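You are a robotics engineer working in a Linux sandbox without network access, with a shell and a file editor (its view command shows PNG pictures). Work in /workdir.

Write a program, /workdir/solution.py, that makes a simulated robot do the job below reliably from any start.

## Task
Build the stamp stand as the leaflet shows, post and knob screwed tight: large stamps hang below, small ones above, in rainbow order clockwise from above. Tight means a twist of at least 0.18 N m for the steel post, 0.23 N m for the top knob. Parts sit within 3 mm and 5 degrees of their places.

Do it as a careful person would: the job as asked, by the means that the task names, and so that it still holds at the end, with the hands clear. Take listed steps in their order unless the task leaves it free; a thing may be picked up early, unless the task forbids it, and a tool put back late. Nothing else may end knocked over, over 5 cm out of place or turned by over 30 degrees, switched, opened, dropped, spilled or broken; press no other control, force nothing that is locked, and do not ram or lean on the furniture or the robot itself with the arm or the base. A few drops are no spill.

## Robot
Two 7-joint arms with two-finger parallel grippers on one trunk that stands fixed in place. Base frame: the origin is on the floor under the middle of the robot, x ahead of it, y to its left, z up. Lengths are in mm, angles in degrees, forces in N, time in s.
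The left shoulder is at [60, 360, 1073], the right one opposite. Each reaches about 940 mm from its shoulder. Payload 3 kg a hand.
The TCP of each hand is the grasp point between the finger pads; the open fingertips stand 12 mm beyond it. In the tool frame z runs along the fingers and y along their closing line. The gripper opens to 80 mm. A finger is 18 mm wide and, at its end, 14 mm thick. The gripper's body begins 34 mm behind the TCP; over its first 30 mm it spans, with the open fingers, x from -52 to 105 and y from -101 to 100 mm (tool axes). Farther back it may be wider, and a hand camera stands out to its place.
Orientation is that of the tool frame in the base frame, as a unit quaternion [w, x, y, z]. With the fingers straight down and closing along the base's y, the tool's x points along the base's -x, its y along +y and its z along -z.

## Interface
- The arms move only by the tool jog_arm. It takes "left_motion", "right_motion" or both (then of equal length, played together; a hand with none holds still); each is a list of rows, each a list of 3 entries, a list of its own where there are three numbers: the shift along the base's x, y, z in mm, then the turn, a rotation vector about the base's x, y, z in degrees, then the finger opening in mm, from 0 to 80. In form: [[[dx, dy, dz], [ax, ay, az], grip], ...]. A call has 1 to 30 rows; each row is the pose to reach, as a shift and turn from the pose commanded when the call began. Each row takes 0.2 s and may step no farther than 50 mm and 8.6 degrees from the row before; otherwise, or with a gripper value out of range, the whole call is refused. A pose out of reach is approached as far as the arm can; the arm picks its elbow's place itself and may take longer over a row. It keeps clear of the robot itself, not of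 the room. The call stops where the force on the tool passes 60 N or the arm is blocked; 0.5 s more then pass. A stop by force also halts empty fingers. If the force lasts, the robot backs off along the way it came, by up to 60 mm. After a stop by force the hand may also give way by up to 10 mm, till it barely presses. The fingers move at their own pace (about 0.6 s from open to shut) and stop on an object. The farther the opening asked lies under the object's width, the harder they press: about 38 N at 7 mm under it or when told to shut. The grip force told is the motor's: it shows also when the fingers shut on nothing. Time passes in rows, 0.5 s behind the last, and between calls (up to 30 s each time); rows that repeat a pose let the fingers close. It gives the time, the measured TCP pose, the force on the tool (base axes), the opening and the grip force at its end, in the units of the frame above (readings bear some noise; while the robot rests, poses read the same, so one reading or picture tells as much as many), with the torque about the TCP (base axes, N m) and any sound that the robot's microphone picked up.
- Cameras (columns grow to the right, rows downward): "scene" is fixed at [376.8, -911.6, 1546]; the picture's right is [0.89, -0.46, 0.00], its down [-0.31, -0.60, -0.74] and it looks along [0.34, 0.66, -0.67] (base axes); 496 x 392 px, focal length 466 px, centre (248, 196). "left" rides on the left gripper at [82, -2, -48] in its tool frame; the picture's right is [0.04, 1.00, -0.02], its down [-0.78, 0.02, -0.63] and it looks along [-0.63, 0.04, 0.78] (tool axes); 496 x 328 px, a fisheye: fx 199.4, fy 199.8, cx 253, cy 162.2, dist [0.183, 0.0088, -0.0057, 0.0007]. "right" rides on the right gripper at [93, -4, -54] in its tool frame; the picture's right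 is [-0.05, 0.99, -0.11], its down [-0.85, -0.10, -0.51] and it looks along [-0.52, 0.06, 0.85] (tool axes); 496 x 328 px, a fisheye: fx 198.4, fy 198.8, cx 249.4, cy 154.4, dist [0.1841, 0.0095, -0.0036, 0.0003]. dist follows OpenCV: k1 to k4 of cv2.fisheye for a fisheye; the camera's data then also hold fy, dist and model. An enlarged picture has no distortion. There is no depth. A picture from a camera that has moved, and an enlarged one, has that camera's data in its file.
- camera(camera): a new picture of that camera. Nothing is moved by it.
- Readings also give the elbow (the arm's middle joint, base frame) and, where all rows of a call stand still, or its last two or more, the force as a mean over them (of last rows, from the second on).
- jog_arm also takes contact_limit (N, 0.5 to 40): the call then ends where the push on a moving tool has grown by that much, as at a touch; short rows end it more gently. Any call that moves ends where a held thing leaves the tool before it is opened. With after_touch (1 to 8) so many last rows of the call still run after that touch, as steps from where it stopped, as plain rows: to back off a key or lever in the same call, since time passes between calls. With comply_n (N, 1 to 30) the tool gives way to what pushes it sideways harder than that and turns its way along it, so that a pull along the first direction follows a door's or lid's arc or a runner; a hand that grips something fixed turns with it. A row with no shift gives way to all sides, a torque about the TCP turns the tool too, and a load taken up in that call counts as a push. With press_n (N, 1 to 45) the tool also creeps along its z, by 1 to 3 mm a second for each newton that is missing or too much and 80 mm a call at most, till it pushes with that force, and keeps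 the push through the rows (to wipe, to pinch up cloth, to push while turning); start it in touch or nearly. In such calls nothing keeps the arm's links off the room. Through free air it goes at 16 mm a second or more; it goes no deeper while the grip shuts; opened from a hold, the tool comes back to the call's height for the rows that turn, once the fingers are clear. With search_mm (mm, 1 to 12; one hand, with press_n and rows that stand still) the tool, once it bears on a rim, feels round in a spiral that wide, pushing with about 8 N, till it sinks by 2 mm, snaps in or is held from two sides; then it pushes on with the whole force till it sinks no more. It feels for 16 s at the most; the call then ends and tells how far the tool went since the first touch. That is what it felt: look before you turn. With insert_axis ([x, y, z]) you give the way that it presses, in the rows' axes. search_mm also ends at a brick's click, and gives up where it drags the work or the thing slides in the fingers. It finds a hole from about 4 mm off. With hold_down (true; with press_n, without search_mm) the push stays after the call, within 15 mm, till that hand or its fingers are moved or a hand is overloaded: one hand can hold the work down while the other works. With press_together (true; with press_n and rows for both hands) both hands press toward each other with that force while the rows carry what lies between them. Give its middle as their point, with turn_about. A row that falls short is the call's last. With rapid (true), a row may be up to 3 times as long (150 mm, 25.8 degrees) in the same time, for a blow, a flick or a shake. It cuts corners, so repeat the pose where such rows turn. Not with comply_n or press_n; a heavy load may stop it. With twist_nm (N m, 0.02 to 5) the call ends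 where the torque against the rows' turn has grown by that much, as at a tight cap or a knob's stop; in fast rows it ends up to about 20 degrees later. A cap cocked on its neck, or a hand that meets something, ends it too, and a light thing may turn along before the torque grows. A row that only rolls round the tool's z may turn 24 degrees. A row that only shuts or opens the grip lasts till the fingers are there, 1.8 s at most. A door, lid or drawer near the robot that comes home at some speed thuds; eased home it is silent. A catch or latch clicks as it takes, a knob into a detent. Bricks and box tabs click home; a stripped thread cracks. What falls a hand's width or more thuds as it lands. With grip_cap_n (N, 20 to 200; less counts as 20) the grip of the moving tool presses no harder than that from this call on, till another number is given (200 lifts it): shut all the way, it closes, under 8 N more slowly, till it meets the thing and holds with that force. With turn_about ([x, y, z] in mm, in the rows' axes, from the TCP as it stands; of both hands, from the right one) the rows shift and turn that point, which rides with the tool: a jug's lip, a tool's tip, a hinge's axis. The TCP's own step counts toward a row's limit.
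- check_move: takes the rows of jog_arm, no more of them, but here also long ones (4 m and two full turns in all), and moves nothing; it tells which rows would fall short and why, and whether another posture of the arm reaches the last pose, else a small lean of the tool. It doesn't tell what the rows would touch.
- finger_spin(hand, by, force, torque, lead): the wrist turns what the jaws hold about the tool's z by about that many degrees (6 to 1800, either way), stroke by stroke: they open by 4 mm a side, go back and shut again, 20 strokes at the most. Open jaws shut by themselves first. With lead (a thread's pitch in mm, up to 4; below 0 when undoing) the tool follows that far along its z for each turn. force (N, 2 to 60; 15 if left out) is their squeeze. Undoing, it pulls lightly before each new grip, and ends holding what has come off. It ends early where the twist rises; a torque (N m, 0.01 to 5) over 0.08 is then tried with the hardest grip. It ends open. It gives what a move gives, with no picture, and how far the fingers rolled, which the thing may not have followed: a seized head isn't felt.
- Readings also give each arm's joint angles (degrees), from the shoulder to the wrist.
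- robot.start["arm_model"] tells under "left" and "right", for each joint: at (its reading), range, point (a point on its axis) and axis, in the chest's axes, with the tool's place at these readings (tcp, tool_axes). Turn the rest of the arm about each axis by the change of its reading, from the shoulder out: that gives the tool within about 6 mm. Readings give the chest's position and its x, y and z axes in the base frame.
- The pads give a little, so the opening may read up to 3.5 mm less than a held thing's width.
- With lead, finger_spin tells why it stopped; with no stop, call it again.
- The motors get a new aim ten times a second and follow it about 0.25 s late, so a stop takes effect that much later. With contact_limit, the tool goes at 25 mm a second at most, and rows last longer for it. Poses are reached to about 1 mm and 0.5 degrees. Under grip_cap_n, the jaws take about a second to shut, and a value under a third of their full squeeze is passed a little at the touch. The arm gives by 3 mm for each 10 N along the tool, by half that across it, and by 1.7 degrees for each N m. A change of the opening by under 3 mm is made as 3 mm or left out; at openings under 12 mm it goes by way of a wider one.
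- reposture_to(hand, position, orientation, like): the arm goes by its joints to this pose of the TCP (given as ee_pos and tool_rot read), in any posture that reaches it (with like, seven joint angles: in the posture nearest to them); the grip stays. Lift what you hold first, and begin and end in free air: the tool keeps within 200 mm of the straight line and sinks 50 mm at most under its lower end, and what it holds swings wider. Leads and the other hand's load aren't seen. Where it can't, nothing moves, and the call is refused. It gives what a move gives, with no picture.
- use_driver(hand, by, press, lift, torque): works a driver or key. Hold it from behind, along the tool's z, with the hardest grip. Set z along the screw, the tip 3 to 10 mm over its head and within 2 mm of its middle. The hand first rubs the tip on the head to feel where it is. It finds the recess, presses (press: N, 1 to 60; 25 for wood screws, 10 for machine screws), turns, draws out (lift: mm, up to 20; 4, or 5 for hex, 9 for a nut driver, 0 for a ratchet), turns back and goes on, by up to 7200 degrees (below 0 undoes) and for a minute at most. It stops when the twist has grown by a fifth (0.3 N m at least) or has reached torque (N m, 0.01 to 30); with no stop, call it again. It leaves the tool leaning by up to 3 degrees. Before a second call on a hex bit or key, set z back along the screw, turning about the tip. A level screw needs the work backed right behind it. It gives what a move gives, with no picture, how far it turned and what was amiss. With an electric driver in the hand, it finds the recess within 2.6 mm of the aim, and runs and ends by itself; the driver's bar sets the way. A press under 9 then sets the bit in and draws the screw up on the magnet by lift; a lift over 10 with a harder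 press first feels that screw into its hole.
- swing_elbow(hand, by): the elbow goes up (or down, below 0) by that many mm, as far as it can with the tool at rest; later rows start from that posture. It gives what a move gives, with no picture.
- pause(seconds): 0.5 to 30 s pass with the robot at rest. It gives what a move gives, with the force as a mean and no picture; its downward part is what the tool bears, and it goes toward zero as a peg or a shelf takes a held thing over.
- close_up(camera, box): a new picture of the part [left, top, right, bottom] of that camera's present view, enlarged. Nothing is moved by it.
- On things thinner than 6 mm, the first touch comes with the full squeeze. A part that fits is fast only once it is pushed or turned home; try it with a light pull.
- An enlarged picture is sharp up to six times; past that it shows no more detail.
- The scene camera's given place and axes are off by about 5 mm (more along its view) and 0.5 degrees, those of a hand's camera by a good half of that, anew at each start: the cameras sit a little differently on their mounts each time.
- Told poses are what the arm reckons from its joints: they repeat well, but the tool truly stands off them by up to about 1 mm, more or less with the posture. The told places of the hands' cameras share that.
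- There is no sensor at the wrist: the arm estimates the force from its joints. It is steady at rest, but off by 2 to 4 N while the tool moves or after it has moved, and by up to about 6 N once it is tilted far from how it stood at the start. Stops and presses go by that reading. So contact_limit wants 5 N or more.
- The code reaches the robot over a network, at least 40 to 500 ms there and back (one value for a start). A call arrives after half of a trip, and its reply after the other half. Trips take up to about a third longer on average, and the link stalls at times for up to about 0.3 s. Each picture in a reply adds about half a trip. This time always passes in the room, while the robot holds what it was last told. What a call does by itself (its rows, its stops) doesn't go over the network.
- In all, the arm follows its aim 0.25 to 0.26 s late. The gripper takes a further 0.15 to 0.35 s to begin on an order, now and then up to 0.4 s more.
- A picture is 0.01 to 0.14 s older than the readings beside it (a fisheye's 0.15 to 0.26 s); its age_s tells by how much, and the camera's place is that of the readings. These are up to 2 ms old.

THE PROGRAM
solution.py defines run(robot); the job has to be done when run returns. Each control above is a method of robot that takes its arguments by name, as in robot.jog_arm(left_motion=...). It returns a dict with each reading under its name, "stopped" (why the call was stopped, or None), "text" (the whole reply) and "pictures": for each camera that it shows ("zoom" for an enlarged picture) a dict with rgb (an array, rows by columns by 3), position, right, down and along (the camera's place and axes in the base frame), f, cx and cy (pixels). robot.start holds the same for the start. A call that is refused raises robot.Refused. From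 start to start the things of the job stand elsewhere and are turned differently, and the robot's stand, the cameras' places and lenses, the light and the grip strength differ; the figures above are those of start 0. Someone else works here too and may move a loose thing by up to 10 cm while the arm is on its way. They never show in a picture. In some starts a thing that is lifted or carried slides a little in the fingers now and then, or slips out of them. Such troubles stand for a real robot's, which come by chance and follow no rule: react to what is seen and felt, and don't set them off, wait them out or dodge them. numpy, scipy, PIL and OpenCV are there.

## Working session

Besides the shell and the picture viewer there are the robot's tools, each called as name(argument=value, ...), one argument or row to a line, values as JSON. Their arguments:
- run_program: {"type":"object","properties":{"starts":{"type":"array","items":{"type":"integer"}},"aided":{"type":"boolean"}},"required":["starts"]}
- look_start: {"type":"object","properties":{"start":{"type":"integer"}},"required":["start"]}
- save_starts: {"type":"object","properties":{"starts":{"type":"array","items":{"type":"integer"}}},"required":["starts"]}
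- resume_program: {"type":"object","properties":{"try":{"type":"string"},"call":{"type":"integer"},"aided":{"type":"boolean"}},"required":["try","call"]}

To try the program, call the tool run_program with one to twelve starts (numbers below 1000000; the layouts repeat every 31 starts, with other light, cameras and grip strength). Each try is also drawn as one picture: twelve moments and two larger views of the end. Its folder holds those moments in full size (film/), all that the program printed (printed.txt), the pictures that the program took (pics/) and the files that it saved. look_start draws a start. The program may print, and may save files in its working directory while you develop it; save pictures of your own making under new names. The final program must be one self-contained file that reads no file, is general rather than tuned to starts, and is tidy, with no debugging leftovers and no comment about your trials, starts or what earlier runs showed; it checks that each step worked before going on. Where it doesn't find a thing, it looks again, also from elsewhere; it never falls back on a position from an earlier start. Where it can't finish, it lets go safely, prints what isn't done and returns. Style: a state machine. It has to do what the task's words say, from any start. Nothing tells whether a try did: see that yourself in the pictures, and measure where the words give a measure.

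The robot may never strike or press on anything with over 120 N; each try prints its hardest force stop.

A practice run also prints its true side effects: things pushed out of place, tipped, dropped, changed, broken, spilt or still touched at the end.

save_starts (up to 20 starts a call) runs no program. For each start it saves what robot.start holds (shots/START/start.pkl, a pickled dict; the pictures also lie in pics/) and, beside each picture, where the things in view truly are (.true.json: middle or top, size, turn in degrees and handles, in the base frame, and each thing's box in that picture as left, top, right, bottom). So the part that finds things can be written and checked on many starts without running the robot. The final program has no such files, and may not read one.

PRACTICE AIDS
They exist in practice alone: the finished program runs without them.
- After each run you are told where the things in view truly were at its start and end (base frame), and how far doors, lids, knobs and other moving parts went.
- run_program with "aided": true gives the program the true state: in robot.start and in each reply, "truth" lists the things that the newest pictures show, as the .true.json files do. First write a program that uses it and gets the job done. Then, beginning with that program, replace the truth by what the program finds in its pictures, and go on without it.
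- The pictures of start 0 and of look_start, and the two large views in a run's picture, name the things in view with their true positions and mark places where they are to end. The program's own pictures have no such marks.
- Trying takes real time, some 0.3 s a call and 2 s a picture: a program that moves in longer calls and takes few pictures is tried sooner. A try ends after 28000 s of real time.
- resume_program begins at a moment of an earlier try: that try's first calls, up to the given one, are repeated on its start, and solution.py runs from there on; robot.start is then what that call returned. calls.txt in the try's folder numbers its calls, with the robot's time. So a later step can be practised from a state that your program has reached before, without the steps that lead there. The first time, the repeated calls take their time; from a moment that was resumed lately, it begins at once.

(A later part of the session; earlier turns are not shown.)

```bash
cd /workdir/dev && sed -n 1,340p g_job.py
```

```text
# ---------------------------------------------------------------- the job

OVERVIEW_HEIGHT, FREE_HEIGHT = 1115.0, 1170.0
OVERVIEWS = ((440.0, 10.0), (380.0, 0.0), (490.0, 14.0))
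CALIBRATION_POSES = ((-70, 0, 290), (-70, 0, 165), (0, 18, 165), (85, 0, 165), (165, -22, 165))
SEARCH_ROLLS = (0, 80, -70, 160)
SEARCH_GRID = tuple(itertools.product((500.0, 780.0), (-620.0, -360.0, -100.0, 160.0, 400.0)))
STROKE, USUAL_TURNS, LEAST_SINK = 270.0, {"post": 4.3, "knob": 6.0}, {"post": 3.0, "knob": 1.6}
SNUG_TWIST, PROOF_TWIST = 0.4, 0.33
MOST_VISITS, MOST_CORRECTIONS, MOST_HOIST = 20, 3, 12.0


class Job:
    """The state machine. Each state is a method that returns the next state, or None at the end."""

    def __init__(self, robot):
        readings = dict(robot.start)
        self.robot = robot
        self.arms = [Arm(robot, hand, readings) for hand in HANDS]
        self.arm = self.arms[1]
        self.scene = self.planner = None
        self.views, self.measures, self.false_starts = [], {}, 0
        self.part = self.grasp = self.hold = None
        self.relay, self.spin, self.stand_turn, self.stand_shift = False, 0.0, 0.0, 0 * Z
        self.way_out, self.trouble = [], None
        self.wound = 0.0
        self.tight, self.inspected, self.moved_early = set(), set(), set()
        self.misses, self.corrections = collections.Counter(), collections.Counter()

    def run(self):
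        state, visits = self.survey, collections.Counter()
        while state is not None:
            visits[state, self.part] += 1
            if visits[state, self.part] > MOST_VISITS:
                print(f"Giving up: {self.trouble or 'the work does not get on'}.")
                state = self.finish
            try:
                state = state()
            except (Trouble, self.robot.Refused) as trouble:
                state, self.trouble = self.recover, trouble

    # ------------------------------------------------------------ moves and looks that the states share

    @property
    def calibrated(self):
        return len(self.measures) == len(self.arms)

    def held(self):
        return [] if self.hold is None else [self.part.at(self.arm.T @ self.hold)]

    def load(self):
        """The held part in the tool frame, if there is one."""
        return None if self.hold is None else self.part.at(self.hold)

    def go(self, goal, *beyond):
        """Takes the working arm to the goal if there is a clear way and it can go on from there. Tells whether it did."""
        stations = self.planner.route(self.arm, goal, self.load())
        if stations is None or not self.arm.can_go(*stations, *beyond):
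            return False
        self.arm.move(*stations)
        return True

    def travel(self, goal, purpose=None):
        """Takes the working arm to the goal, if need be by way of its usual posture high over the desk.

        If it can't get there, the pose `purpose` isn't chosen again.
        """
        arm, beyond = self.arm, [] if purpose is None else [purpose]
        if self.go(goal, *beyond):
            return
        if any(self.go(pose([x, np.clip(arm.T[1, 3], -500, 500), FREE_HEIGHT], arm.T[:3, :3])) for x in (450.0, 560.0)):
            arm.unwind()
            if self.go(goal, *beyond):
                return
        self.planner.banned += [(arm, T) for T in beyond]
        raise NoWay(f"the {arm.hand} arm has no way to the {self.part}")

    def park(self, arm):
        self.arm = arm
        goal = pose([400.0, 500.0 * arm.side, OVERVIEW_HEIGHT], tool_axes(0.0))
        if not arm.is_at(goal, 30.0):
            self.travel(goal)
            if arm.twisted:
                arm.unwind()

    def use(self, arm):
        """Makes this the working arm, with the other one out of its way."""
        self.park(self.arms[1 - self.arms.index(arm)])
        self.arm = arm
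        return arm

    def look(self, point=None, radius=None, beside=()):
        """Takes a picture and measures in it the held part, the stand and the loose parts."""
        view = self.arm.look(point, radius)
        if self.hold is not None:
            self.hold = measure_hold(self.part, self.hold, view, self.scene.known)
        self.scene.observe(view, [*self.held(), *beside])
        if point is not None and not self.scene.complete:
            self.scene.observe(self.arm.look(), [*self.held(), *beside])
        return view

    def go_and_look(self, point, roll, height, radius=None):
        """Looks at a point from nearby, with the hand rolled so far from its usual yaw."""
        nearest = min(self.arms, key=lambda arm: norm(point - arm.shoulder) - 150 * (arm is self.arm))
        arm = self.use(nearest) if self.hold is None else self.arm
        yaw = arm.azimuth(point) - arm.side * roll
        T = pose(point - 70 * heading(yaw) + height * Z, tool_axes(yaw))
        points = self.scene.obstacles()
        while arm.stretch(T) > EASY_STRETCH or self.planner.room(arm, T, points, FULL_OPENING, self.load()) < 25:
            T = shifted(T, 10 * Z - 15 * heading(arm.azimuth(T[:3, 3])))
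        self.travel(T)
        return self.look(None if radius is None else point, radius)

    def look_around(self, spot, roll):
        """Takes a wide view of the desk round a spot. Returns it in a list, which is empty if the hand can't get there."""
        try:
            return [self.go_and_look(np.array([*spot[:2], self.scene.desk]), roll, 240.0)]
        except NoWay:
            return []

    def look_at_stand(self, roll):
        view = self.go_and_look(self.scene.lead.origin - 20 * Z, roll, 140.0, 125.0)
        if self.scene.stand_known and self.scene.mounted("small disc"):
            self.scene.follow_lower_tier(view)
        return view

    def take(self, grasp):
        """Closes the fingers on a part, looking twice on the way in whether things are still as planned."""
        part, arm, scene, T = grasp.part, self.use(grasp.arm), self.scene, grasp.T
        arm.opening = grasp.width + SPARE_OPENING
        self.travel(hover_over(T), T)
        for short in (24.0, 0.0):
            before = {other: other.T for other in scene.known}
            wide = short or part.kind in PLATES
            self.look(*(self.stand_ball() if part in scene.stand else () if wide else (part.centre, part.radius + 60)))
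            if not scene.complete or any(norm(other.origin - was[:3, 3]) > 8 for other, was in before.items()):
                raise Trouble(f"things have moved near the {part}")
            T = turned(shifted(T, part.origin - before[part][:3, 3]), swing(before[part][:3, 2], part.axis), part.origin)
            self.way_out = [hover_over(T)]
            if arm.creep(shifted(T, -short * T[:3, 2])):
                raise self.fumble(T, f"met something at the {part}")
        self.close_on(part, grasp.width)

    def close_on(self, part, width):
        self.arm.grip(0)
        if abs(self.arm.gap + 1 - width) > 4.5:
            raise self.fumble(self.arm.T, f"didn't close on the {part}")

    def fumble(self, T, what):
        """The trouble of a grasp that failed. Others are tried before it is chosen again."""
        self.planner.banned.append((self.arm, T))
        return Trouble(f"the fingers {what}")

    def carry(self, part):
        """Notes that the part now rides with the hand, squarely between the fingers."""
        hold = inverse(self.arm.T) @ part.T
        axis = hold[:3, 2]
        self.hold = turned(hold, swing(axis, axis * (Y if abs(axis[1]) > 0.8 else X + Z)), 0 * Z)
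        self.hold[1, 3] = 0.0
        self.scene.put(part)

    def release(self):
        """Opens the fingers in two steps, since a light part may follow one of them at first, and draws back."""
        arm = self.arm
        if self.hold is not None:
            self.part.T, self.hold = arm.T @ self.hold, None
        self.way_out = [hover_over(arm.T)]
        width = max(arm.gap, self.part.grip_width)
        for spare in (3.0, SPARE_OPENING - 2):
            arm.grip(width + spare)
        self.back_out()

    def back_out(self):
        way, self.way_out = self.way_out, []
        if way:
            self.arm.move(*way, step=12.0)

    def stand_ball(self):
        lead = self.scene.lead
        return lead.centre, lead.radius + 35

    def line_up(self, spot=None):
        """Brings the held part near its place on the stand, or near a spot on the desk, and measures both.

        Returns the way in, or None if it has changed.
        """
        def way_in():
            return self.planner.way_in(self.part, spot if on_desk else self.scene.place_of(self.part), self.hold, self.spin, on_desk)

        on_desk = spot is not None
        planned = way_in()
        self.travel(planned[0], planned[-1])
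        self.look()
        way = way_in()
        change = inverse(planned[0]) @ way[0]
        unchanged = norm(change[:3, 3]) < 7 and norm(turn_vector(change[:3, :3])) < 5
        return way if unchanged and (on_desk or self.scene.stand_known) else None

    def miss(self, what):
        """The trouble of a part that missed its place. Every second time it is set down and gripped anew."""
        self.misses[self.part] += 1
        self.relay = self.misses[self.part] % 2 == 0 or "disc" in self.part.kind
        return Trouble(f"the {self.part} {what}")

    def is_caught(self):
        """Tries with a light pull whether the held part has caught on its thread."""
        return self.arm.creep(shifted(self.arm.T, 10 * Z), step=2.0, limit=8.0)

    def top_grasp(self, part, angle, shift=0 * Z):
        """A grasp along the axis of the post or the knob, from which the hand can roll clockwise by the angle."""
        point = part.origin + Z * grasp_height(part, 0)
        arm = min(self.arms, key=lambda arm: max(arm.stretch(pose(point, DOWN)), arm.stretch(pose(point + shift, DOWN)),
                                                 660 + (arm is not self.arm)))
        low, high = ROLL_RANGE[arm.hand]
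        yaw = arm.azimuth(point) + np.clip(angle / 2, low + 5 + angle, high - 5)
        return Grasp(0.0, part, arm, 0, pose(point, tool_axes(yaw)), part.grip_width)

    def stroke(self, angle, speed, sink, **options):
        """Rolls clockwise by `speed` a row while aiming `sink` mm lower. Returns the angle and whether it stopped."""
        arm, start = self.arm, self.arm.T
        self.way_out = [hover_over(start)]
        angles = np.linspace(0, angle, int(np.ceil(abs(angle) / speed)) + 1)
        poses = [shifted(turned(start, start[:3, 2] * a), -Z * (sink + (sink > 0) * THREAD_PITCH * a / 360)) for a in angles]
        stopped = arm.play([poses[0], *poses, shifted(poses[-1], Z * sink)], **options)
        return arm.attitude(start)[1] - arm.attitude(arm.T)[1], bool(stopped)

    def roll_left(self):
        """How far the hand can still roll clockwise."""
        return self.arm.roll(self.arm.T) - ROLL_RANGE[self.arm.hand][0] - 5

    def turns_left(self):
        """About how many more turns the thread takes."""
        return USUAL_TURNS[self.part.kind] - self.wound / 360

    def regrip(self):
        """Opens the fingers, rolls back for a full stroke and closes them again on the post or the knob."""
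        arm, part = self.arm, self.part
        arm.grip(part.grip_width + SPARE_OPENING)
        if norm((arm.T - part.T)[:2, 3]) > 5.5:
            raise Trouble(f"the stand has shifted under the {part}")
        start, angle = arm.T, STROKE - self.roll_left()
        rolls = [turned(start, -start[:3, 2] * angle * share) for share in eased(abs(angle) / 22, 2)]
        thread_left = max(1.0, THREAD_PITCH * self.turns_left())
        height = self.scene.place_of(part)[2, 3] + grasp_height(part, 0) + thread_left
        goal = pose([*part.origin[:2], height], tool_axes(arm.attitude(start)[1] + angle))
        if arm.play(rolls):
            raise Trouble(f"the hand met something at the {part}")
        arm.move(goal)
        self.close_on(part, part.grip_width)

    # ------------------------------------------------------------ states: getting to know the desk

    def survey(self):
        """Looks over the desk from above and finds its height, the foot, the discs and the leaflet."""
        (left, right), (x, tilt) = self.arms, OVERVIEWS[self.false_starts % len(OVERVIEWS)]
        views = []
        for arm, y in ((right, -520.0), (left, 0.0), (left, 280.0), (right, -250.0)):
            rise = Z * max(0.0, OVERVIEW_HEIGHT - 60 - arm.T[2, 3])
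            arm.move(shifted(arm.T, rise), pose([x, y, OVERVIEW_HEIGHT], tool_axes(0.0, tilt)))
            views.append(arm.look())
        self.views = sorted(views, key=lambda view: view.eye[1])
        desk, scale = np.mean(list(self.measures.values()), 0) if self.calibrated else (find_desk_height(self.views), 1.0)
        parts = []
        for kind in PLATES:
            parts.append(first_sight(kind, parts[0].scale if parts else scale, views, desk, parts))
            if parts[-1] is None:
                raise Trouble(f"the {kind} isn't to be seen")
        leaflet = find_leaflet(views, parts[0])
        if leaflet is None:
            raise Trouble("the leaflet isn't to be seen")
        for part in parts * self.calibrated:
            part.scale = scale
        self.scene = Scene(desk, parts[0], parts[1:], refine_leaflet(leaflet, views) if self.calibrated else leaflet)
        self.planner = Planner(self.scene, self.arms)
        return self.take_stock if self.calibrated else self.calibrate

    def calibrate(self):
        """Looks at a large part from all round, to learn how a camera sits, the desk's height and the kit's scale."""
        arm = self.use(next(arm for arm in self.arms[::-1] if arm not in self.measures))
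        part = min(self.scene.known, key=lambda part: norm(part.origin - arm.shoulder))
        azimuth, views = arm.azimuth(part.origin), []
        for roll, tilt, height in CALIBRATION_POSES:
            T = pose(part.origin + Z * height, tool_axes(azimuth - arm.side * roll, tilt))
            self.travel(shifted(T, -heading(azimuth) * max(20 + 1.5 * abs(tilt), 1.1 * (arm.stretch(T) - 680))))
            views.append(arm.look(part.point(10.0), 110.0))
            if rough_fit(part, views[-1]).score < GOOD_FIT:
                raise Trouble(f"the {part} isn't where it was")
        if fit_mount(part, views, ()) < 0.7:
            raise Trouble(f"the {arm.hand} camera's views don't agree")
        arm.mount = views[0].mount
        self.measures[arm] = part.origin[2], part.scale
        self.park(arm)
        return self.survey if self.calibrated else self.calibrate

    def take_stock(self):
        """Finds all parts in the views of the calibrated cameras."""
        self.scene.check_plates(self.views)
        self.scene.look_for_missing(self.views)
        return self.search

    def search(self):
        """Looks from other places until nothing is missing and every part has been seen from two sides."""
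        scene = self.scene
        last_seen = ([scene.foot] * (not scene.stand_known) + scene.missing + scene.doubtful + [scene.foot])[0].origin
        outlooks = [(last_seen, roll) for roll in SEARCH_ROLLS] + [(spot, roll) for roll in SEARCH_ROLLS[:2] for spot in SEARCH_GRID]
        for spot, roll in outlooks:
            if scene.missing or not scene.stand_known:
                self.look_around(spot, roll)
            for part in scene.doubtful:
                if part in scene.doubtful:
                    self.confirm(part)
            if scene.complete:
                return self.sort_out if scene.area is None else self.choose
        print(f"Not found: the {[*scene.missing, *scene.doubtful, 'stand'][0]}.")
        return self.finish

    def confirm(self, part):
        """Looks at a part from other sides and seeks it in those views together.

        If no two of them show it, it counts only where it keeps its place among the kit.
        """
        scene, centre, views = self.scene, part.centre, []
        for roll in SEARCH_ROLLS:
            views += self.look_around(part.centre, roll)
            if len(views) > 2 and part in scene.doubtful + scene.missing:
                scene.put(part, scene.missing)
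                scene.look_for_missing(views)
            if part not in scene.doubtful:
                return
        if norm(part.centre - centre) > 20 or scene.beyond_kit(centre) > USUAL_STRAY / 2:
            scene.put(part, scene.missing)
        part.only_seen_from = None

    def sort_out(self):
        """Settles the stamps' colours and the kit's area, once all parts have been found."""
        tell_colours_apart([part for part in self.scene.loose if part.colour])
        self.scene.mark_out(self.views)
        return self.choose
```

```bash
cd /workdir/dev && sed -n 341,700p g_job.py
```

```text
    # ------------------------------------------------------------ states: building

    def choose(self):
        """Decides what comes next in the leaflet's order, and how to get at it."""
        scene, planner = self.scene, self.planner
        if self.hold is not None:
            return self.deliver
        if not scene.complete:
            return self.search
        top = scene.stand[-1].kind
        self.part = scene.stand[-1]
        if top in SCREWED and self.part not in self.tight:
            return self.screw
        kind, most_angle, correction = ("small disc", 3.2, self.realign) if top == "knob" else (top, 2.0, self.adjust)
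        for self.part in (part for part in scene.stand[1:] if part.kind == kind):
            if not scene.sits_well(self.part, 1.8, most_angle) and self.corrections[correction, self.part] < MOST_CORRECTIONS:
                self.corrections[correction, self.part] += 1
                return correction
        if top in OTHER_SIZE and top not in self.inspected and all(part.kind != top for part in scene.loose):
            return self.inspect
        if not scene.loose:
            return self.finish
        if top == "foot" and not planner.reaches_stand():
            return self.plan_relay([scene.foot])
        step = min(map(step_of, scene.loose))
        for part in (part for part in scene.loose if step_of(part) > step and part not in self.moved_early):
            if part.upright and norm(part.origin - scene.foot.origin) < 260 and not planner.is_handy(part) and planner.any_grasps(part):
                return self.plan_relay([part])
        grasps = {part: planner.grasps(part) for part in scene.loose if step_of(part) == step}
        self.stand_turn, self.grasp = planner.next_move(grasps)
        if self.grasp is None:
            return self.plan_relay(list(grasps))
        self.part, self.relay, self.stand_shift = self.grasp.part, False, 0 * Z
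        return self.move_stand if self.stand_turn else self.fetch

    def plan_relay(self, parts):
        """Gets ready to move one of the parts to a handier place, or something that is in their way."""
        self.grasp = self.planner.clearing_move(parts)
        if self.grasp is None:
            self.stand_turn, self.stand_shift = 0.0, self.planner.stand_shift(parts)
            if self.stand_shift is not None:
                return self.move_stand
            self.misses[parts[0]] += 1
            self.planner.banned.clear()
            self.look_around(parts[0].centre, SEARCH_ROLLS[self.misses[parts[0]] % len(SEARCH_ROLLS)])
            raise Trouble(f"the {parts[0]} can't be gripped")
        self.part, self.relay = self.grasp.part, True
        return self.fetch

    def fetch(self):
        """Picks the chosen part up. A disc will hide the stand, so the stand is measured first."""
        part, arm = self.part, self.use(self.grasp.arm)
        if "disc" in part.kind and not self.relay:
            self.sight_stud()
        self.take(self.grasp)
        self.carry(part)
        self.way_out = [shifted(arm.T, lift_of(part, arm.T))]
        self.back_out()
        if "disc" in part.kind or not part.upright:
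            self.look()
        return self.deliver

    def sight_stud(self):
        stud = self.scene.mounted(STUD_OF[self.part.kind]).point(STUD_TOP)
        T = pose(stud + 40 * Z, tool_axes(self.arm.azimuth(stud)))
        self.travel(shifted(T, T[:3, 0] * max(0.0, 1.1 * (self.arm.stretch(T) - EASY_STRETCH))))
        self.look(*self.stand_ball())

    def deliver(self):
        """Decides where the held part goes: to its place if the hand can take it there, else back to the desk."""
        if not self.scene.stand_known:
            self.look_around(self.scene.foot.origin, 0)
        if self.relay or not self.scene.stand_known:
            return self.set_down
        cost, self.spin = self.planner.placings(self.arm, self.part, self.hold, self.scene.place_of(self.part))[0]
        if not np.isfinite(cost):
            return self.set_down
        return self.hang if self.part.colour else self.mount

    def set_down(self):
        """Sets the held part down on a free spot of the desk."""
        arm, part = self.arm, self.part
        place, self.spin = self.planner.resting_place(arm, part, self.hold)
        way = self.line_up(place)
        if way is None:
            return self.set_down
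        above, down = way
        self.way_out = [above]
        if not arm.creep(shifted(down, 3 * Z), limit=6.0):
            arm.creep(shifted(down, -4 * Z), step=1.5, limit=5.0)
        self.scene.put(part, self.scene.loose)
        self.moved_early.add(part)
        self.release()
        part.T = pose([*part.origin[:2], place[2, 3]], turn(Z * self.spin) @ place[:3, :3])
        self.look(part.centre, part.radius + 70)
        return self.choose

    def mount(self):
        """Lowers a disc, the post or the knob over its stud."""
        arm, part = self.arm, self.part
        way = self.line_up()
        if way is None:
            return self.deliver
        above, seat = way
        self.way_out = [above]
        if not arm.creep(shifted(above, (6 - STUD_GAP) * Z), limit=6.0):
            arm.creep(shifted(seat, -4 * Z), step=2.5, limit=6.0)
        tip = above[2, 3] - STUD_GAP
        sunk = (arm.T[2, 3] if tip < arm.T[2, 3] < tip + 4 else tip) - LEAST_SINK.get(part.kind, 3.0)
        lowest, highest = (seat[2, 3], sunk) if part.kind in SCREWED else (seat[2, 3] - 3, seat[2, 3] + 3)
        for feel_for_hole in (True, False, False):
            if feel_for_hole and arm.T[2, 3] > sunk - 1:
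                arm.play([arm.T] * 4, press_n=8.0, search_mm=5.0, insert_axis=[0.0, 0.0, -1.0])
            elif not highest <= arm.T[2, 3] < sunk:
                break
            arm.creep(shifted(arm.T, Z * (seat[2, 3] - 4 - arm.T[2, 3])), step=2.5, limit=6.0)
        if not (lowest < arm.T[2, 3] < highest or part.kind in SCREWED and self.is_caught()):
            raise self.miss("didn't go onto its stud")
        move_together(self.scene.stand, pose((arm.T - seat)[:3, 3] * [1, 1, 0]))
        if part.kind in SCREWED:
            self.scene.put(part, self.scene.stand)
            self.wound = 0.0
            return self.screw
        self.release()
        return self.check

    def hang(self):
        """Slides a stamp's neck into its slot and lowers its head onto the disc."""
        arm = self.arm
        way = self.line_up()
        if way is None:
            return self.deliver
        _, entry, over, seat = way
        out = self.scene.place_of(self.part)[:3, 0]
        self.way_out = [arm.T]
        if arm.creep(entry, shifted(entry, -out * (self.part.radius + 4))):
            raise self.miss("met something before its slot")
        self.way_out = [entry] + self.way_out
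        if arm.creep(over, shifted(seat, 0.3 * Z), step=4.0, limit=8.0) and norm((arm.T - seat)[:2, 3]) > 2.5:
            raise self.miss("didn't slide into its slot")
        self.release()
        return self.check

    def check(self):
        """Measures where the part that was just let go has come to rest."""
        scene, part = self.scene, self.part
        view = self.look(*self.stand_ball(), beside=[part]) if part.colour else self.look(beside=[part])
        if not scene.find_on_stand(part, view):
            scene.put(part, scene.missing)
            raise Trouble(f"the {part} isn't on the stand")
        scene.put(part, scene.stand)
        return self.choose

    def adjust(self):
        """Takes a part that is on the stand but off its place, and moves it there."""
        scene, part = self.scene, self.part
        grasps = self.planner.grasps(part)
        if not grasps:
            return self.choose
        self.take(min(grasps, key=lambda grasp: grasp.cost - 5 * (grasp.arm is self.arm)))
        self.carry(part)
        if "disc" in part.kind:
            self.look()
        shift, angle = scene.off_place(self.held()[0])
        start, goal = self.arm.T, turned(shifted(self.arm.T, -shift * [1, 1, 0]), -angle * Z)
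        self.arm.creep(shifted(start, 3 * Z), shifted(goal, 3 * Z), goal, step=2.0)
        self.release()
        return self.check

    def realign(self):
        """Turns back the small disc that the knob has dragged along. The knob then has to be tightened anew."""
        scene, part = self.scene, self.part
        self.take(self.top_grasp(part, 0.0))
        self.tight.discard(scene.mounted("knob"))
        angle, _ = self.stroke(scene.off_place(part)[1], 0.5, 0.0)
        part.T = turned(part.T, -angle * Z)
        self.release()
        return self.choose

    def screw(self):
        """Gets a hold of the post or the knob, which stands on its stud, with the tool along its axis."""
        part, scene, hold = self.part, self.scene, self.hold
        if hold is None:
            self.take(self.top_grasp(part, STROKE))
            return self.run_down
        if angle_between(hold[:3, 2], -Z) < 3 and norm(hold[:3, 3] - Z * grasp_height(part, 0)) < 3:
            part.T, self.hold = pose(self.arm.T[:3, 3] - Z * hold[2, 3]), None
            return self.run_down
        self.release()
        part.T = pose([*scene.place_of(part)[:2, 3], part.origin[2]])
        return self.screw

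    def run_down(self):
        """Makes one stroke down the thread. Pressing on the part keeps the foot from turning along.

        The knob goes slowly near the end, since a late stop would turn the post and the small disc along.
        """
        if self.roll_left() < 30:
            self.regrip()
        gently = self.part.kind == "knob" and self.turns_left() < 2.5
        angle, snug = self.stroke(self.roll_left(), 3.0 if gently else 12.0, 6.0, twist_nm=PROOF_TWIST if gently else SNUG_TWIST)
        self.wound += angle
        return self.tighten if snug or self.turns_left() < -4 else self.run_down

    def tighten(self):
        """Tries with a fresh grip whether the part bears more than the twist asked for, at once and without turning."""
        part = self.part
        self.regrip()
        overdue = self.turns_left() < -4
        angle, firm = self.stroke(30.0, 1.5, 9.0 if overdue else 6.0, twist_nm=PROOF_TWIST)
        self.wound += angle
        if overdue and not firm:
            raise Trouble(f"the {part} doesn't get tight")
        if not firm or angle > 6:
            return self.tighten if firm else self.run_down
        if self.turns_left() > 2:
            self.wound += self.stroke(self.roll_left() - STROKE, 6.0, 0.0)[0]
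            raise Trouble(f"the {part} binds on its thread")
        return self.bed_in if part.kind == "post" else self.let_go

    def bed_in(self):
        """Keeps a firm twist on the post for a while, so that it doesn't give when the knob is tightened on it."""
        self.stroke(72.0, 0.3, 12.0)
        return self.let_go

    def let_go(self):
        """Lets go of the tight post or knob."""
        part, scene = self.part, self.scene
        self.release()
        part.T = scene.place_of(part)
        self.tight.add(part)
        return self.remeasure

    def move_stand(self):
        """Takes the stand's weight by its top, and turns empty slots to the front or shifts it aside."""
        scene = self.scene
        self.part = scene.mounted("knob") or scene.mounted("post")
        self.take(self.top_grasp(self.part, self.stand_turn, self.stand_shift))
        arm, start, hoist = self.arm, self.arm.T, 0.0
        while hoist < MOST_HOIST and arm.T[2, 3] < start[2, 3] + 1:
            arm.play([shifted(arm.T, 3 * Z)])
            hoist += 3
        if self.stand_turn:
            self.stroke(self.stand_turn, 8.0, 0.0)
        else:
            arm.play(arm.through([shifted(arm.T, self.stand_shift)], step=6.0))
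        arm.play(arm.through([shifted(arm.T, -hoist * Z)], step=2.0))
        motion = arm.T @ inverse(start)
        move_together(scene.stand, turned(pose((arm.T - start)[:3, 3] * [1, 1, 0]), Z * bearing(motion[:3, 0]), arm.T[:3, 3]))
        self.release()
        return self.remeasure

    def remeasure(self):
        """Finds out anew how the stand is turned, after the hand has twisted it."""
        self.scene.stand_known = False
        self.look_at_stand(np.clip(-self.arm.side * self.arm.roll(self.arm.T), -60, 100))
        return self.choose

    def inspect(self):
        """Looks at the stand from three sides once a tier is full, to see that every stamp still hangs in its slot."""
        scene = self.scene
        top, stamps = scene.stand[-1].kind, [part for part in scene.stand if part.colour]
        expected, found = set(), set()
        for roll in (140, 30, -80):
            try:
                view = self.look_at_stand(roll)
            except NoWay:
                continue
            if not scene.stand_known:
                return self.choose
            shown = {stamp for stamp in stamps if Outline(stamp, view, scene.known).share > 0.35} - found
            expected |= shown
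            found |= {stamp for stamp in shown if scene.find_on_stand(stamp, view)}
        for self.part in expected - found:
            scene.put(self.part, scene.missing)
            raise Trouble(f"the {self.part} has left its slot")
        self.inspected.add(top)
        return self.choose

    # ------------------------------------------------------------ states: trouble and the end

    def recover(self):
        """Gets the hand back into free air after a trouble and finds out what it still holds."""
        arm = self.arm
        if not self.calibrated or self.scene.area is None:
            self.false_starts += 1
            return self.survey
        if isinstance(self.trouble, Bump):
            self.scene.stand_known = False
        if self.hold is not None and (arm.lost_hold or arm.gap < 3):
            self.part.T, self.hold = arm.T @ self.hold, None
            self.scene.put(self.part, self.scene.missing)
            self.way_out = [shifted(arm.T, LIFT * Z)] * bool(self.way_out)
        if self.hold is None and arm.opening == 0:
            arm.grip(max(arm.gap, self.part.grip_width) + SPARE_OPENING)
        self.back_out()
        self.look()
        return self.choose

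    def finish(self):
        """Lets go of what is held, takes the hands away and says what isn't done."""
        steps = [self.back_out, self.set_down] * (self.hold is not None) + [self.empty_hand]
        steps += [functools.partial(self.park, arm) for arm in self.arms if self.planner]
        for step in steps:
            with contextlib.suppress(Trouble, self.robot.Refused):
                step()
        undone = self.undone()
        print(f"Not done: {'; '.join(undone)}." if undone else "The stamp stand is built.")
        return None

    def empty_hand(self):
        """Lowers what is still held till it rests on something, and lets go."""
        for part in self.held():
            self.arm.creep(shifted(self.arm.T, Z * (self.scene.desk - part.lowest)), limit=6.0)
        if self.arm.opening == 0:
            self.release()
            if self.part not in self.scene.known:
                self.scene.put(self.part, self.scene.loose)

    def undone(self):
        scene = self.scene
        if scene is None or scene.area is None:
            return ["the whole stand"]
        absent = scene.loose + scene.missing + self.held()
        return ([f"the {part} isn't on the stand" for part in absent]
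                + [f"the {part} isn't tight" for part in scene.stand if part.kind in SCREWED and part not in self.tight]
                + [f"the {part} is off its place" for part in scene.stand[1:] if not scene.sits_well(part, 3.0, 5.0)])


def run(robot):
    Job(robot).run()
```

```bash
cd /workdir/dev && cat z_dev.py rp.py br.py x6.py lg tr; cat ed.py
```

```text
# ================================================================ DEV LOGGING (not in the final file)
import pickle, time, traceback, types, base64, io
np.set_printoptions(precision=1, suppress=True, linewidth=200)
LOG = open('log.txt', 'w'); DV = types.SimpleNamespace(fit=0, n=0, t=0.0, truth={}, job=None, pic=0, depth=0)
def log(*a): print('%4d %5.0f' % (DV.n, DV.t), *a, file=LOG, flush=True)
def plain(job):
    sc = job.scene; ps = sc.stand + sc.loose + sc.missing
    if job.part is not None and job.part not in ps: ps = ps + [job.part]
    ix = lambda L: [ps.index(p) for p in L]
    return dict(parts=[dict(p.__dict__) for p in ps], groups={k: ix(getattr(sc, k)) for k in ('stand', 'loose', 'missing')},
                scene={k: v for k, v in sc.__dict__.items() if k not in ('stand', 'loose', 'missing')}, tight=ix(job.tight),
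                arms=[dict(mount=a.mount, white=a.white, opening=a.opening, lens=a.lens) for a in job.arms], arm=job.arms.index(job.arm),
                readings={k: v for k, v in job.arm.readings.items() if k not in ('pictures', 'truth')}, hold=job.hold, relay=job.relay, more=dict(wound=job.wound, inspected=job.inspected, spin=job.spin),
                part=None if job.part is None else ps.index(job.part), n=DV.n)
def restore(robot, d):
    robot.start = dict(d['readings'], pictures={h: a['lens'] for h, a in zip(HANDS, d['arms'])})
    job = Job(robot); ps = []
    for e in d['parts']:
        ps.append(Part(e['kind'], e['T'], e['scale'], e['colour'])); ps[-1].__dict__.update(e, hues=ps[-1].hues)
    sc = job.scene = Scene(d['scene']['desk'], ps[0], [], d['scene']['leaflet']); sc.__dict__.update(d['scene'])
    for k, v in d['groups'].items(): setattr(sc, k, [ps[i] for i in v])
    for a, e in zip(job.arms, d['arms']): a.__dict__.update(e); job.measures[a] = (sc.desk, ps[0].scale)
    job.planner = Planner(sc, job.arms); job.tight = {ps[i] for i in d['tight']}; job.arm = job.arms[d['arm']]
    job.hold, job.relay, job.part = d['hold'], d['relay'], None if d['part'] is None else ps[d['part']]; DV.n = d['n']; job.__dict__.update(d.get('more', {}))
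    return job
class Spy:
    def __init__(s, robot): s.r = robot; s.start = robot.start; s.Refused = robot.Refused
    def __getattr__(s, name):
        def f(**kw):
            DV.n += 1; r = getattr(s.r, name)(**kw); DV.t = r.get('time', DV.t)
            for t in r.get('truth') or []: DV.truth[t['name']] = t
            h = 'left' if 'left_motion' in kw else kw.get('hand', 'right')
            if name == 'check_move' and 'every row' not in r['text']: log('   CHECK', r['text'][:400].replace('\n', ' '), DV.job.arm.readings[h + '_joint angles'])
            if name in ('jog_arm', 'reposture_to'):
                o = {k: v for k, v in kw.items() if 'motion' not in k}
                extra = [l for l in r['text'].split('\n') if not l.startswith(('time', 'left', 'right', 'chest', 'stopped'))]
                log('    .' if not (r['stopped'] or extra) else '    !', h[0], len(kw.get(h + '_motion', [])), *o.items(), r[h + '_ee_pos'], 'F', r[h + '_ft_force'], 'Mz', r[h + '_moment'][2], 'gap', r[h + '_finger_gap'], r[h + '_grasp_force'], 'q', np.round(r[h + '_joint angles']).astype(int), (r['stopped'] or '')[:90], ' '.join(extra)[:250])
            if name == 'close_up': DV.last = r['pictures']['zoom']
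            return r
        return f
def tname(p): return {'foot': 'stamp stand foot', 'post': 'steel post', 'knob': 'top knob'}.get(p.kind, str(p).replace(' disc', ' slotted disc'))
def terr(p):
    t = DV.truth.get(tname(p))
    return '' if not t else f"err {p.centre - t['centre']} tilt {t['tilt']} yaw {t['yaw']}" + (f" dyaw {wrap(p.yaw - t['yaw'] - 30, 60):.1f}" if 'disc' in p.kind else '')
def patch(owner, name, after=None, before=None):
    old = getattr(owner, name) if owner else globals()[name]
    def new(*a, **k):
        if before: before(*a, **k)
        t = time.process_time(); r = old(*a, **k); DV.cpu = time.process_time() - t
        if after: after(r, *a, **k)
        return r
    new.__name__ = name
    setattr(owner, name, new) if owner else globals().__setitem__(name, new)
def state(name):
    old = getattr(Job, name)
    def new(job):
        if name in ('choose', 'deliver', 'screw', 'recover') and job.scene: pickle.dump(plain(job), open(f'st_{DV.n:04d}.pkl', 'wb'))
        log(name.upper(), job.part, job.arm.hand)
        if DV.n > STOP_CALL or DV.t > STOP_TIME or (name == 'choose' and job.hold is None and len(job.scene.stand) >= STOP_STAND and job.scene.stand[-1].kind not in SCREWED): return None
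        try: return old(job)
        except (Trouble, job.robot.Refused) as e: log('  TROUBLE', repr(e)); raise
    new.__name__ = name; setattr(Job, name, new)
for _n in 'survey calibrate take_stock search sort_out choose fetch deliver set_down mount hang check adjust realign screw run_down tighten bed_in let_go move_stand remeasure inspect recover finish'.split(): state(_n)
def _look(view, arm, *a, **k):
    job = DV.job; DV.pic = DV.n
    p = dict(DV.last); p['rgb'] = cv2.imencode('.png', np.ascontiguousarray(p['rgb']))[1]
    d = plain(job) if job.scene else None
    if d:
        for e in d['arms']: e['lens'] = {**e['lens'], 'rgb': None}
    pickle.dump(dict(picture=p, tool=view.tool, mount=view.mount, gap=view.gap, white=arm.white, state=d, truth=dict(DV.truth)), open(f'v_{DV.n:04d}.pkl', 'wb'))
patch(Arm, 'look', _look)
patch(Scene, 'fit_stand', lambda r, sc, lead, T, view, *a: log('  stand', lead, r, '%.2f' % DV.fit, 'el %.2f' % unit(view.T[:3, 3] - lead.origin)[2], 'moved', lead.origin - T[:3, 3], '%.1f' % wrap(lead.yaw - bearing(T[:3, 0])), terr(lead)))
patch(Scene, 'follow_lower_tier', lambda r, sc, v: log('  lower', '%.1f' % sc.off_place(sc.lead)[1], terr(sc.mounted('large disc'))))
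patch(None, 'fit', lambda r, *a, **k: setattr(DV, 'fit', r))
patch(None, 'fit_mount', lambda r, p, vs, *a: log('  calib', p, '%.2f scale %.4f' % (r, p.scale), p.origin, terr(p)))
patch(None, 'measure_hold', lambda r, p, hold, view, *a: log('  hold', p, '%.2f' % DV.fit, 'tcp shift', apply(r @ inverse(hold), 0 * Z), 'rot', turn_vector(r[:3, :3] @ hold[:3, :3].T), terr(p.at(view.tool @ r))))
def _on(r, sc, p, *a):
    sh, ang = sc.off_place(p); pl = sc.place_of(p); s = ''
    c = DV.truth.get(tname(sc.mounted(CARRIER[p.kind][0]))); t = DV.truth.get(tname(p))
    if c and t and p.colour:
        d = np.subtract(t['centre'], c['centre']); rr = norm(d[:2]); s = 'TRUE r %+.1f t %+.1f' % (rr - (sc.mounted(CARRIER[p.kind][0]).radius - SEAT_DEPTH * p.scale), rr * np.radians(wrap(bearing(d) - c['yaw'] - 30, 60)))
    log('  placed', p, r, '%.2f' % DV.fit, 'off', sh @ pl[:3, :3], '%.1f' % ang, s, terr(p))
patch(Scene, 'find_on_stand', _on)
patch(Scene, 'put', None, lambda sc, p, g=None: (g is sc.missing or p in sc.missing and sc.area is not None) and log('  LOST' if g is sc.missing else '  FOUND', p, '%.2f' % DV.fit, p.only_seen_from is not None, p.origin, p.axis, terr(p)))
patch(Planner, 'next_move', lambda r, pl, g: log('  plan turn', r[0], r[1] and (str(r[1].part), r[1].arm.hand, r[1].tilt, round(r[1].arm.roll(r[1].T)), round(r[1].cost, 1)), 'cpu %.1f' % DV.cpu))
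def _stroke(r, job, *a, **k):
    s = ''
    if DV.truth and TRUTH_LOOKS:
        job.robot.camera(camera=job.arm.hand); s = [(n.split()[0][:2], DV.truth[n]['centre'], DV.truth[n]['yaw']) for n in ('stamp stand foot', 'large slotted disc', 'steel post', 'small slotted disc') if n in DV.truth]
    log('  stroke', np.round(a), k, '-> %.0f' % r[0], r[1], s)
patch(Job, 'stroke', _stroke)
patch(Job, 'confirm', lambda r, job, p: log('  confirmed', p, p in job.scene.loose, terr(p)))
patch(Job, 'line_up', lambda r, job, *a: log('  way', r and [T[:3, 3] for T in r]))
STOP_CALL, STOP_STAND, TRUTH_LOOKS, RESUME, FIRST = 2500, 99, False, None, 'choose'
STOP_TIME = 1300
def run(robot):
    spy = Spy(robot)
    for t in robot.start.get('truth') or []: DV.truth[t['name']] = t
    try:
        if RESUME:
            job = DV.job = restore(spy, pickle.loads(base64.b64decode(RESUME))); job.survey = getattr(job, FIRST)
        else: job = DV.job = Job(spy)
        job.run()
    except Exception: log('CRASH', traceback.format_exc()); print('CRASH')
    log('END cpu %.0f' % time.process_time())
"""replay of logged views"""
exec(open('/workdir/dev/vt.py').read().replace('__file__','"/workdir/dev/vt.py"'))
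import types
_z=open('/workdir/dev/z_dev.py').read()
DV=types.SimpleNamespace(n=0,truth={})
exec(_z[_z.index('def plain'):_z.index('class Spy')]); exec(_z[_z.index('def tname'):_z.index('def patch')])
def rv(run,n):
    d=pickle.load(open(f'/workdir/runs/{run}/v_{n:04d}.pkl','rb')); p=dict(d['picture']); p['rgb']=cv2.imdecode(p['rgb'],1)
    v=View(p,d['tool'],d['mount'],d['gap'],d['white']); DV.truth=d['truth']; job=None
    if d['state']:
        job=restore(types.SimpleNamespace(),d['state']); v.leaflet=job.scene.leaflet
    return job,v
def rs(run,n): return restore(types.SimpleNamespace(),pickle.load(open(f'/workdir/runs/{run}/st_{n:04d}.pkl','rb')))
def lines(run,word): return [(int(l.split()[0]),l.rstrip()) for l in open(f'/workdir/runs/{run}/log.txt') if word in l and l.split()[0].isdigit()]
def runs(pat): return sorted(os.path.basename(p) for p in glob.glob('/workdir/runs/'+pat))
def near(run,n): return max(int(f[-8:-4]) for f in glob.glob(f'/workdir/runs/{run}/v_*.pkl') if int(f[-8:-4])<=n)
"""single-view re-finding benchmark: br.py RUNPAT kind maxviews"""
exec(open('/workdir/dev/rp.py').read())
from multiprocessing import Pool
import time
kind=sys.argv[2]
def one(run):
    out=[]; fs=sorted(glob.glob(f'/workdir/runs/{run}/v_*')); np.random.default_rng(0).shuffle(fs)
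    for f in fs:
        n=int(f[-8:-4]); job,v=rv(run,n)
        if not job or job.scene.area is None: continue
        sc=job.scene; others=sc.known+job.held()
        for p in [p for p in sc.loose if kind in p.kind]:
            t=DV.truth.get(tname(p)); c=np.array(t['centre']) if t else p.centre
            if Outline(p,v,others).share<0.7 or v.pixels_per_mm(p.centre)<0.6 or len(out)>=int(sys.argv[3]): continue
            T=p.T; t0=time.time(); sc.missing=[]; sc.put(p,sc.missing); sc.look_for_missing([v],job.held())
            out.append((norm(p.centre-c) if p in sc.loose else -1,time.time()-t0,run[2:],n,str(p),'ppm %.1f'%v.pixels_per_mm(c),'up' if p.upright else 'lying')); p.T=T; sc.put(p,sc.loose)
    return out
with Pool(2) as P: R=sum(P.map(one,runs(sys.argv[1])),[])
e=np.array([r[0] for r in R]); print(kind,len(e),'ok',((e>=0)&(e<6)).sum(),'none',(e<0).sum(),'wrong',(e>=6).sum(),'time %.1f max %.1f'%(np.mean([r[1] for r in R]),max(r[1] for r in R)))
for r in [r for r in R if not 0<=r[0]<6][:14]: print('   %.0f'%r[0],*r[2:])
# dev test: tip the post and the knob out of the hand once each
_dl = Job.deliver; _done = set()
def deliver(job):
    p, arm = job.part, job.arm
    if p.kind in SCREWED and p.kind not in _done and not job.relay:
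        _done.add(p.kind); log('DEVDROP', p)
        for tilt in (50, -50, 35):
            T = shifted(turned(arm.T, arm.T[:3, 1] * tilt), 12 * Z)
            if arm.reaches(T) and job.planner.room(arm, T, job.scene.obstacles(), 45) > 5 and job.go(T): break
        arm.grip(45); arm.grip(0); job.way_out = [arm.T]
        raise Trouble('dev drop')
    return _dl(job)
Job.deliver = deliver
#!/bin/bash
# lg run from to [all]
awk -v a=$2 -v b=$3 '$1>=a && $1<=b' /workdir/runs/$1/log.txt | { [ -n "$4" ] && cat || grep -v '     \. '; } | sed -e 's/; the c.*//' -e 's/\.0\([],)]\)/\1/g' -e "s/np.float64//;s/('contact_limit', /(cl /;s/ (left hand)//;s/ (right hand)//;s/the force on the tool changed by as much as was asked/force/;s/the torque grew by the amount asked/twist/;s/  */ /g;s/, /,/g;s/'//g" | cut -c1-${W:-210}
#!/bin/bash
# tr RUNPATTERN : compact list of troubles, adjusts, relays
for d in /workdir/runs/$1; do echo "== $(basename $d) $(tail -1 $d/log.txt | sed 's/  */ /g')"; grep -E 'TROUBLE|ADJUST|SET_DOWN|SEARCH|CRASH|MOVE_STAND|search_mm|reposture' $d/log.txt | sed -e 's/TROUBLE Trouble//;s/ (stopped in row [0-9]* ([a-z]* hand)//;s/; the comm.*//;s/[()"]//g' -e "s/'//g;s/the //g;s/ stamp//g;s/ right$//;s/ left$//;s/large /L/g;s/small /S/g" | awk '{n=$1; $1="";$2=""; sub(/^ +/,""); if($0~/search_mm/)$0="search_mm"; if($0=="SEARCH None")next; if(!($0 in c))o[k++]=$0; c[$0]=c[$0] " " n} END{for(i=0;i<k;i++) printf "%s:%s | ", substr(o[i],1,70), substr(c[o[i]],1,40); print ""}'; done
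def sub(f,a,b,n=1):
    s=open(f).read(); assert s.count(a)==n,(f,a,s.count(a)); open(f,'w').write(s.replace(a,b))
def between(f,a,b,new):
    s=open(f).read(); assert s.count(a)==1,(f,a,s.count(a)); i=s.index(a); j=s.index(b,i+len(a)) if b else len(s); open(f,'w').write(s[:i]+new+s[j:])
```

```bash
cd /workdir/dev && cat vt.py mv.py bl.py; nproc; ls ../runs | tail -12; ./tr '029*' | cut -c1-400
```

```text
import pickle,glob,os,sys
from PIL import Image
D=os.path.dirname(os.path.abspath(__file__))
for f in ('a_shapes','b_vision','c_find','d_arm','e_scene','f_plan','g_job'):
    if os.path.exists(f'{D}/{f}.py'): exec(compile(open(f'{D}/{f}.py').read(),f,'exec'))
np.set_printoptions(precision=2,suppress=True,linewidth=170)
STARTS=[1,2,3,4,5,7,9,12,13,14,15]
def mkview(p,W):
    t,R,gap,_=p['poses'][p['cam']]; tool=pose(t,R)
    v=View(p,tool,inverse(tool)@camera_pose(p),gap,W[p['cam']]); v.cam=p['cam']; v.raw=p
    return v
def truth_parts(T):
    s=np.mean([T['large slotted disc']['size'][0]/168,T['stamp stand foot']['size'][0]/136,T['small slotted disc']['size'][0]/140])
    z0=np.mean([t['centre'][2]-h*s/2 for n,t in T.items() for k,h in (('foot',110),('disc',16),('red',72)) if k in n]+[T['stamp stand foot']['foot_top_z'][0]])
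    P={}
    for n,t in T.items():
        w=n.split(); kind={'foot':'foot','post':'post','disc':w[0]+' disc','stamp':w[0]+' stamp','knob':'knob'}[w[-1]]
        p=Part(kind,pose([*t['centre'][:2],z0+(12*s if kind=='post' else 0)],turn(Z*t['yaw'])),s,w[1] if w[-1]=='stamp' else None); P[str(p)]=p
    return P,s,z0
def load(s,run='010'):
    P=pickle.load(open(f'{D}/../runs/{run}_start{s}/pics.pkl','rb'))
    W={'right':white_of(P['s0']),'left':white_of(P['s2'])}
    V={k:mkview(p,W) for k,p in P.items()}
    for h in HANDS:
        vs=[v for v in V.values() if v.cam==h]
        M=pose(np.mean([v.mount[:3,3] for v in vs],0),Rotation.from_matrix([v.mount[:3,:3] for v in vs]).mean().as_matrix())
        for v in vs: v.tool=camera_pose(v.raw)@inverse(M); v.mount=M; v.told=M
    return (V,*truth_parts(P['s0']['truth']))
def draw(v,parts,others=(),k=2,crop=None,span=1.5):
    im=cv2.resize(np.clip(v.rgb*1.4,0,255).astype('uint8'),None,fx=k,fy=k,interpolation=cv2.INTER_CUBIC)
    for p in parts:
        o=Outline(p,v,[*parts,*others])
        if not len(o.local): continue
        o.find_edges(span)
        for u,hit in zip(v.project(o.points()),o.hits()):
            cv2.circle(im,tuple(int(x) for x in (u*k-0.5)*16),16,(0,255,0) if hit else (255,0,255),-1,cv2.LINE_AA,4)
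    if crop:
        c=v.project(parts[0].centre)*k; im=cv2.getRectSubPix(im,(crop,crop),tuple(map(float,np.round(c))))
    return im[::-1,::-1]
def show(ims,cols,out='/tmp/m.png'):
    ims=list(ims)
    while len(ims)%cols: ims.append(ims[0]*0)
    Image.fromarray(np.vstack([np.hstack(ims[i:i+cols]) for i in range(0,len(ims),cols)])).save(out)
def calib(V,P,verbose=False,yawoff=30):
    out={}
    for h in HANDS:
        n={'stamp stand foot':'foot','large slotted disc':'large disc','small slotted disc':'small disc'}[V[f'cal_{h}0'].raw['target']]
        far={'foot':'far_f_'+h,'large disc':'far_ld','small disc':'far_sd'}[n]
        vs=[V[f'cal_{h}{i}'] for i in range(4)]+[V[far]]
        p=P[n].at(turned(P[n].T,Z*yawoff))
        sc=fit_mount(p,vs,[q for q in P.values() if q is not P[n]])
        for v in V.values():
            if v.cam==h: v.mount=vs[0].mount; v.free=v.unhidden_pixels()
        if verbose:
            res=[]
            for v in vs:
                q=p.at(p.T); fit([q],[v],(slide(X),slide(Y),slide(Z)),reach=2); res.append(norm(q.origin-p.origin))
            print(h,n,'score %.2f'%sc,'err',p.origin-P[n].origin,'s %.4f'%(p.scale/P[n].scale),'mount',vs[0].mount[:3,3]-vs[0].told[:3,3],turn_vector(vs[0].mount[:3,:3]@vs[0].told[:3,:3].T),'res',np.array(res))
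        out[h]=(p,vs)
    return out
"""when did things move without being the current part"""
exec(open('/workdir/dev/rp.py').read())
for run in runs(sys.argv[1]):
    last={}; prev=0; cur=None
    for f in sorted(glob.glob(f'/workdir/runs/{run}/v_*.pkl')):
        d=pickle.load(open(f,'rb')); st=d['state']; n=int(f[-8:-4]); skip=set()
        if st:
            nm=lambda i:tname(Part(st['parts'][i]['kind'],None,1,st['parts'][i]['colour']))
            skip={nm(i) for i in st['groups']['stand'][1:]}|{cur}; cur=nm(st['part']) if st['part'] is not None else None; skip.add(cur)
        for k,t in d['truth'].items():
            if k in last and k not in skip and norm(np.subtract(t['centre'],last[k]['centre']))>3.5: print(run,f'{prev}-{n}',k,np.subtract(t['centre'],last[k]['centre']),'tilt',t['tilt'],'| part',cur)
            last[k]=t
        prev=n
"""scores of loose parts that truly are where they are believed"""
exec(open('/workdir/dev/rp.py').read())
from multiprocessing import Pool
def one(run):
    out=[]
    for f in sorted(glob.glob(f'/workdir/runs/{run}/v_*')):
        n=int(f[-8:-4]); job,v=rv(run,n)
        if not job or job.scene.area is None: continue
        others=job.scene.known+job.held()
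        for p in job.scene.loose:
            t=DV.truth.get(tname(p))
            if p.kind!='knob' and (not t or norm(p.centre-t['centre'])>5): continue
            sh=Outline(p,v,others).share
            if sh<=(0.35 if p.kind in PLATES else 0.6) or v.pixels_per_mm(p.centre)<0.75: continue
            a=p.at(p.T); b=p.at(p.T); fr=ON_DESK if p.upright and 'disc' not in p.kind else (*ON_DESK,pivot(Z))
            fit([a],[v],fr,others); fit([b],[v],(*fr,0.15*slide(Z)),others)
            e=[norm((q.centre-t['centre'])[:2]) if t else 0 for q in (a,b)]
            out.append((p.kind.split()[-1],a.score,b.score,b.origin[2]-a.origin[2],v.pixels_per_mm(p.centre),sh,*e,run[2:],n,str(p)))
    return out
with Pool(2) as P: R=sum(P.map(one,runs(sys.argv[1])),[])
np.set_printoptions(precision=2,suppress=True)
for k in ('stamp','disc','post','knob'):
    r=[x for x in R if x[0]==k]; A=np.array([x[1:8] for x in r]); print(k,len(r)); print(np.percentile(A,[0.5,5,50,95,99.5],axis=0))
    for x in sorted(r,key=lambda x:x[1])[:6]: print('  ',np.array(x[1:8]),*x[8:])
2
027_start45
028_start45
029_start100
029_start102
029_start104
029_start105
029_start107
029_start108
029_start93
029_start94
029_start96
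029_start98
== 029_start100  323 610 END cpu 79
SET_DOWN knob: 82 | SEARCH post: 142 177 | things have moved near post: 174 | post cant be gripped: 205 211 217 223 229 235 241 247 253 259 | 
== 029_start102  284 458 END cpu 56
SEARCH post: 119 | post cant be gripped: 166 172 178 184 190 196 202 208 214 220 | 
== 029_start104  414 758 END cpu 110
things have moved near Sred: 77 | SEARCH Sred: 79 | SET_DOWN Sred: 101 | SEARCH post: 160 246 | things have moved near post: 244 | post cant be gripped: 296 302 308 314 320 326 332 338 344 350 | 
== 029_start105  329 608 END cpu 125
search_mm: 95 | SEARCH post: 119 | 
== 029_start107  455 695 END cpu 132
SET_DOWN knob: 84 | SEARCH post: 142 | post cant be gripped: 185 191 197 203 209 215 221 227 233 239 | SEARCH Ldisc: 241 335 | 
== 029_start108  262 392 END cpu 44
search_mm: 96 | SEARCH post: 120 | post cant be gripped: 144 150 156 162 168 174 180 186 192 198 | 
== 029_start93  964 1704 END cpu 194
SEARCH post: 118 178 312 | things have moved near post: 175 | fingers didnt close on post: 308 | search_mm: 375 688 899 | ADJUST Lblue: 495 510 | MOVE_STAND Lred: 589 | ADJUST Lorange: 648 | SEARCH knob: 710 843 | fingers didnt close on knob: 731 746 759 774 | SET_DOWN Syellow: 789 | SET_DOWN knob: 814 818 869 | things have moved near knob: 840 | 
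== 029_start94  373 606 END cpu 102
SEARCH post: 117 | post cant be gripped: 255 261 267 273 279 285 291 297 303 309 | 
== 029_start96  364 605 END cpu 136
SEARCH post: 117 | 
== 029_start98  659 1076 END cpu 69
SET_DOWN Sgreen: 83 | SET_DOWN knob: 106 529 | SEARCH post: 162 188 | things have moved near post: 186 | search_mm: 223 585 | SET_DOWN Lpurple: 358 | ADJUST Lpurple: 390 | SET_DOWN Sblue: 497 | TROUBLE NoWayleft arm has no way to knob: 515 | SEARCH knob: 556 | 
```

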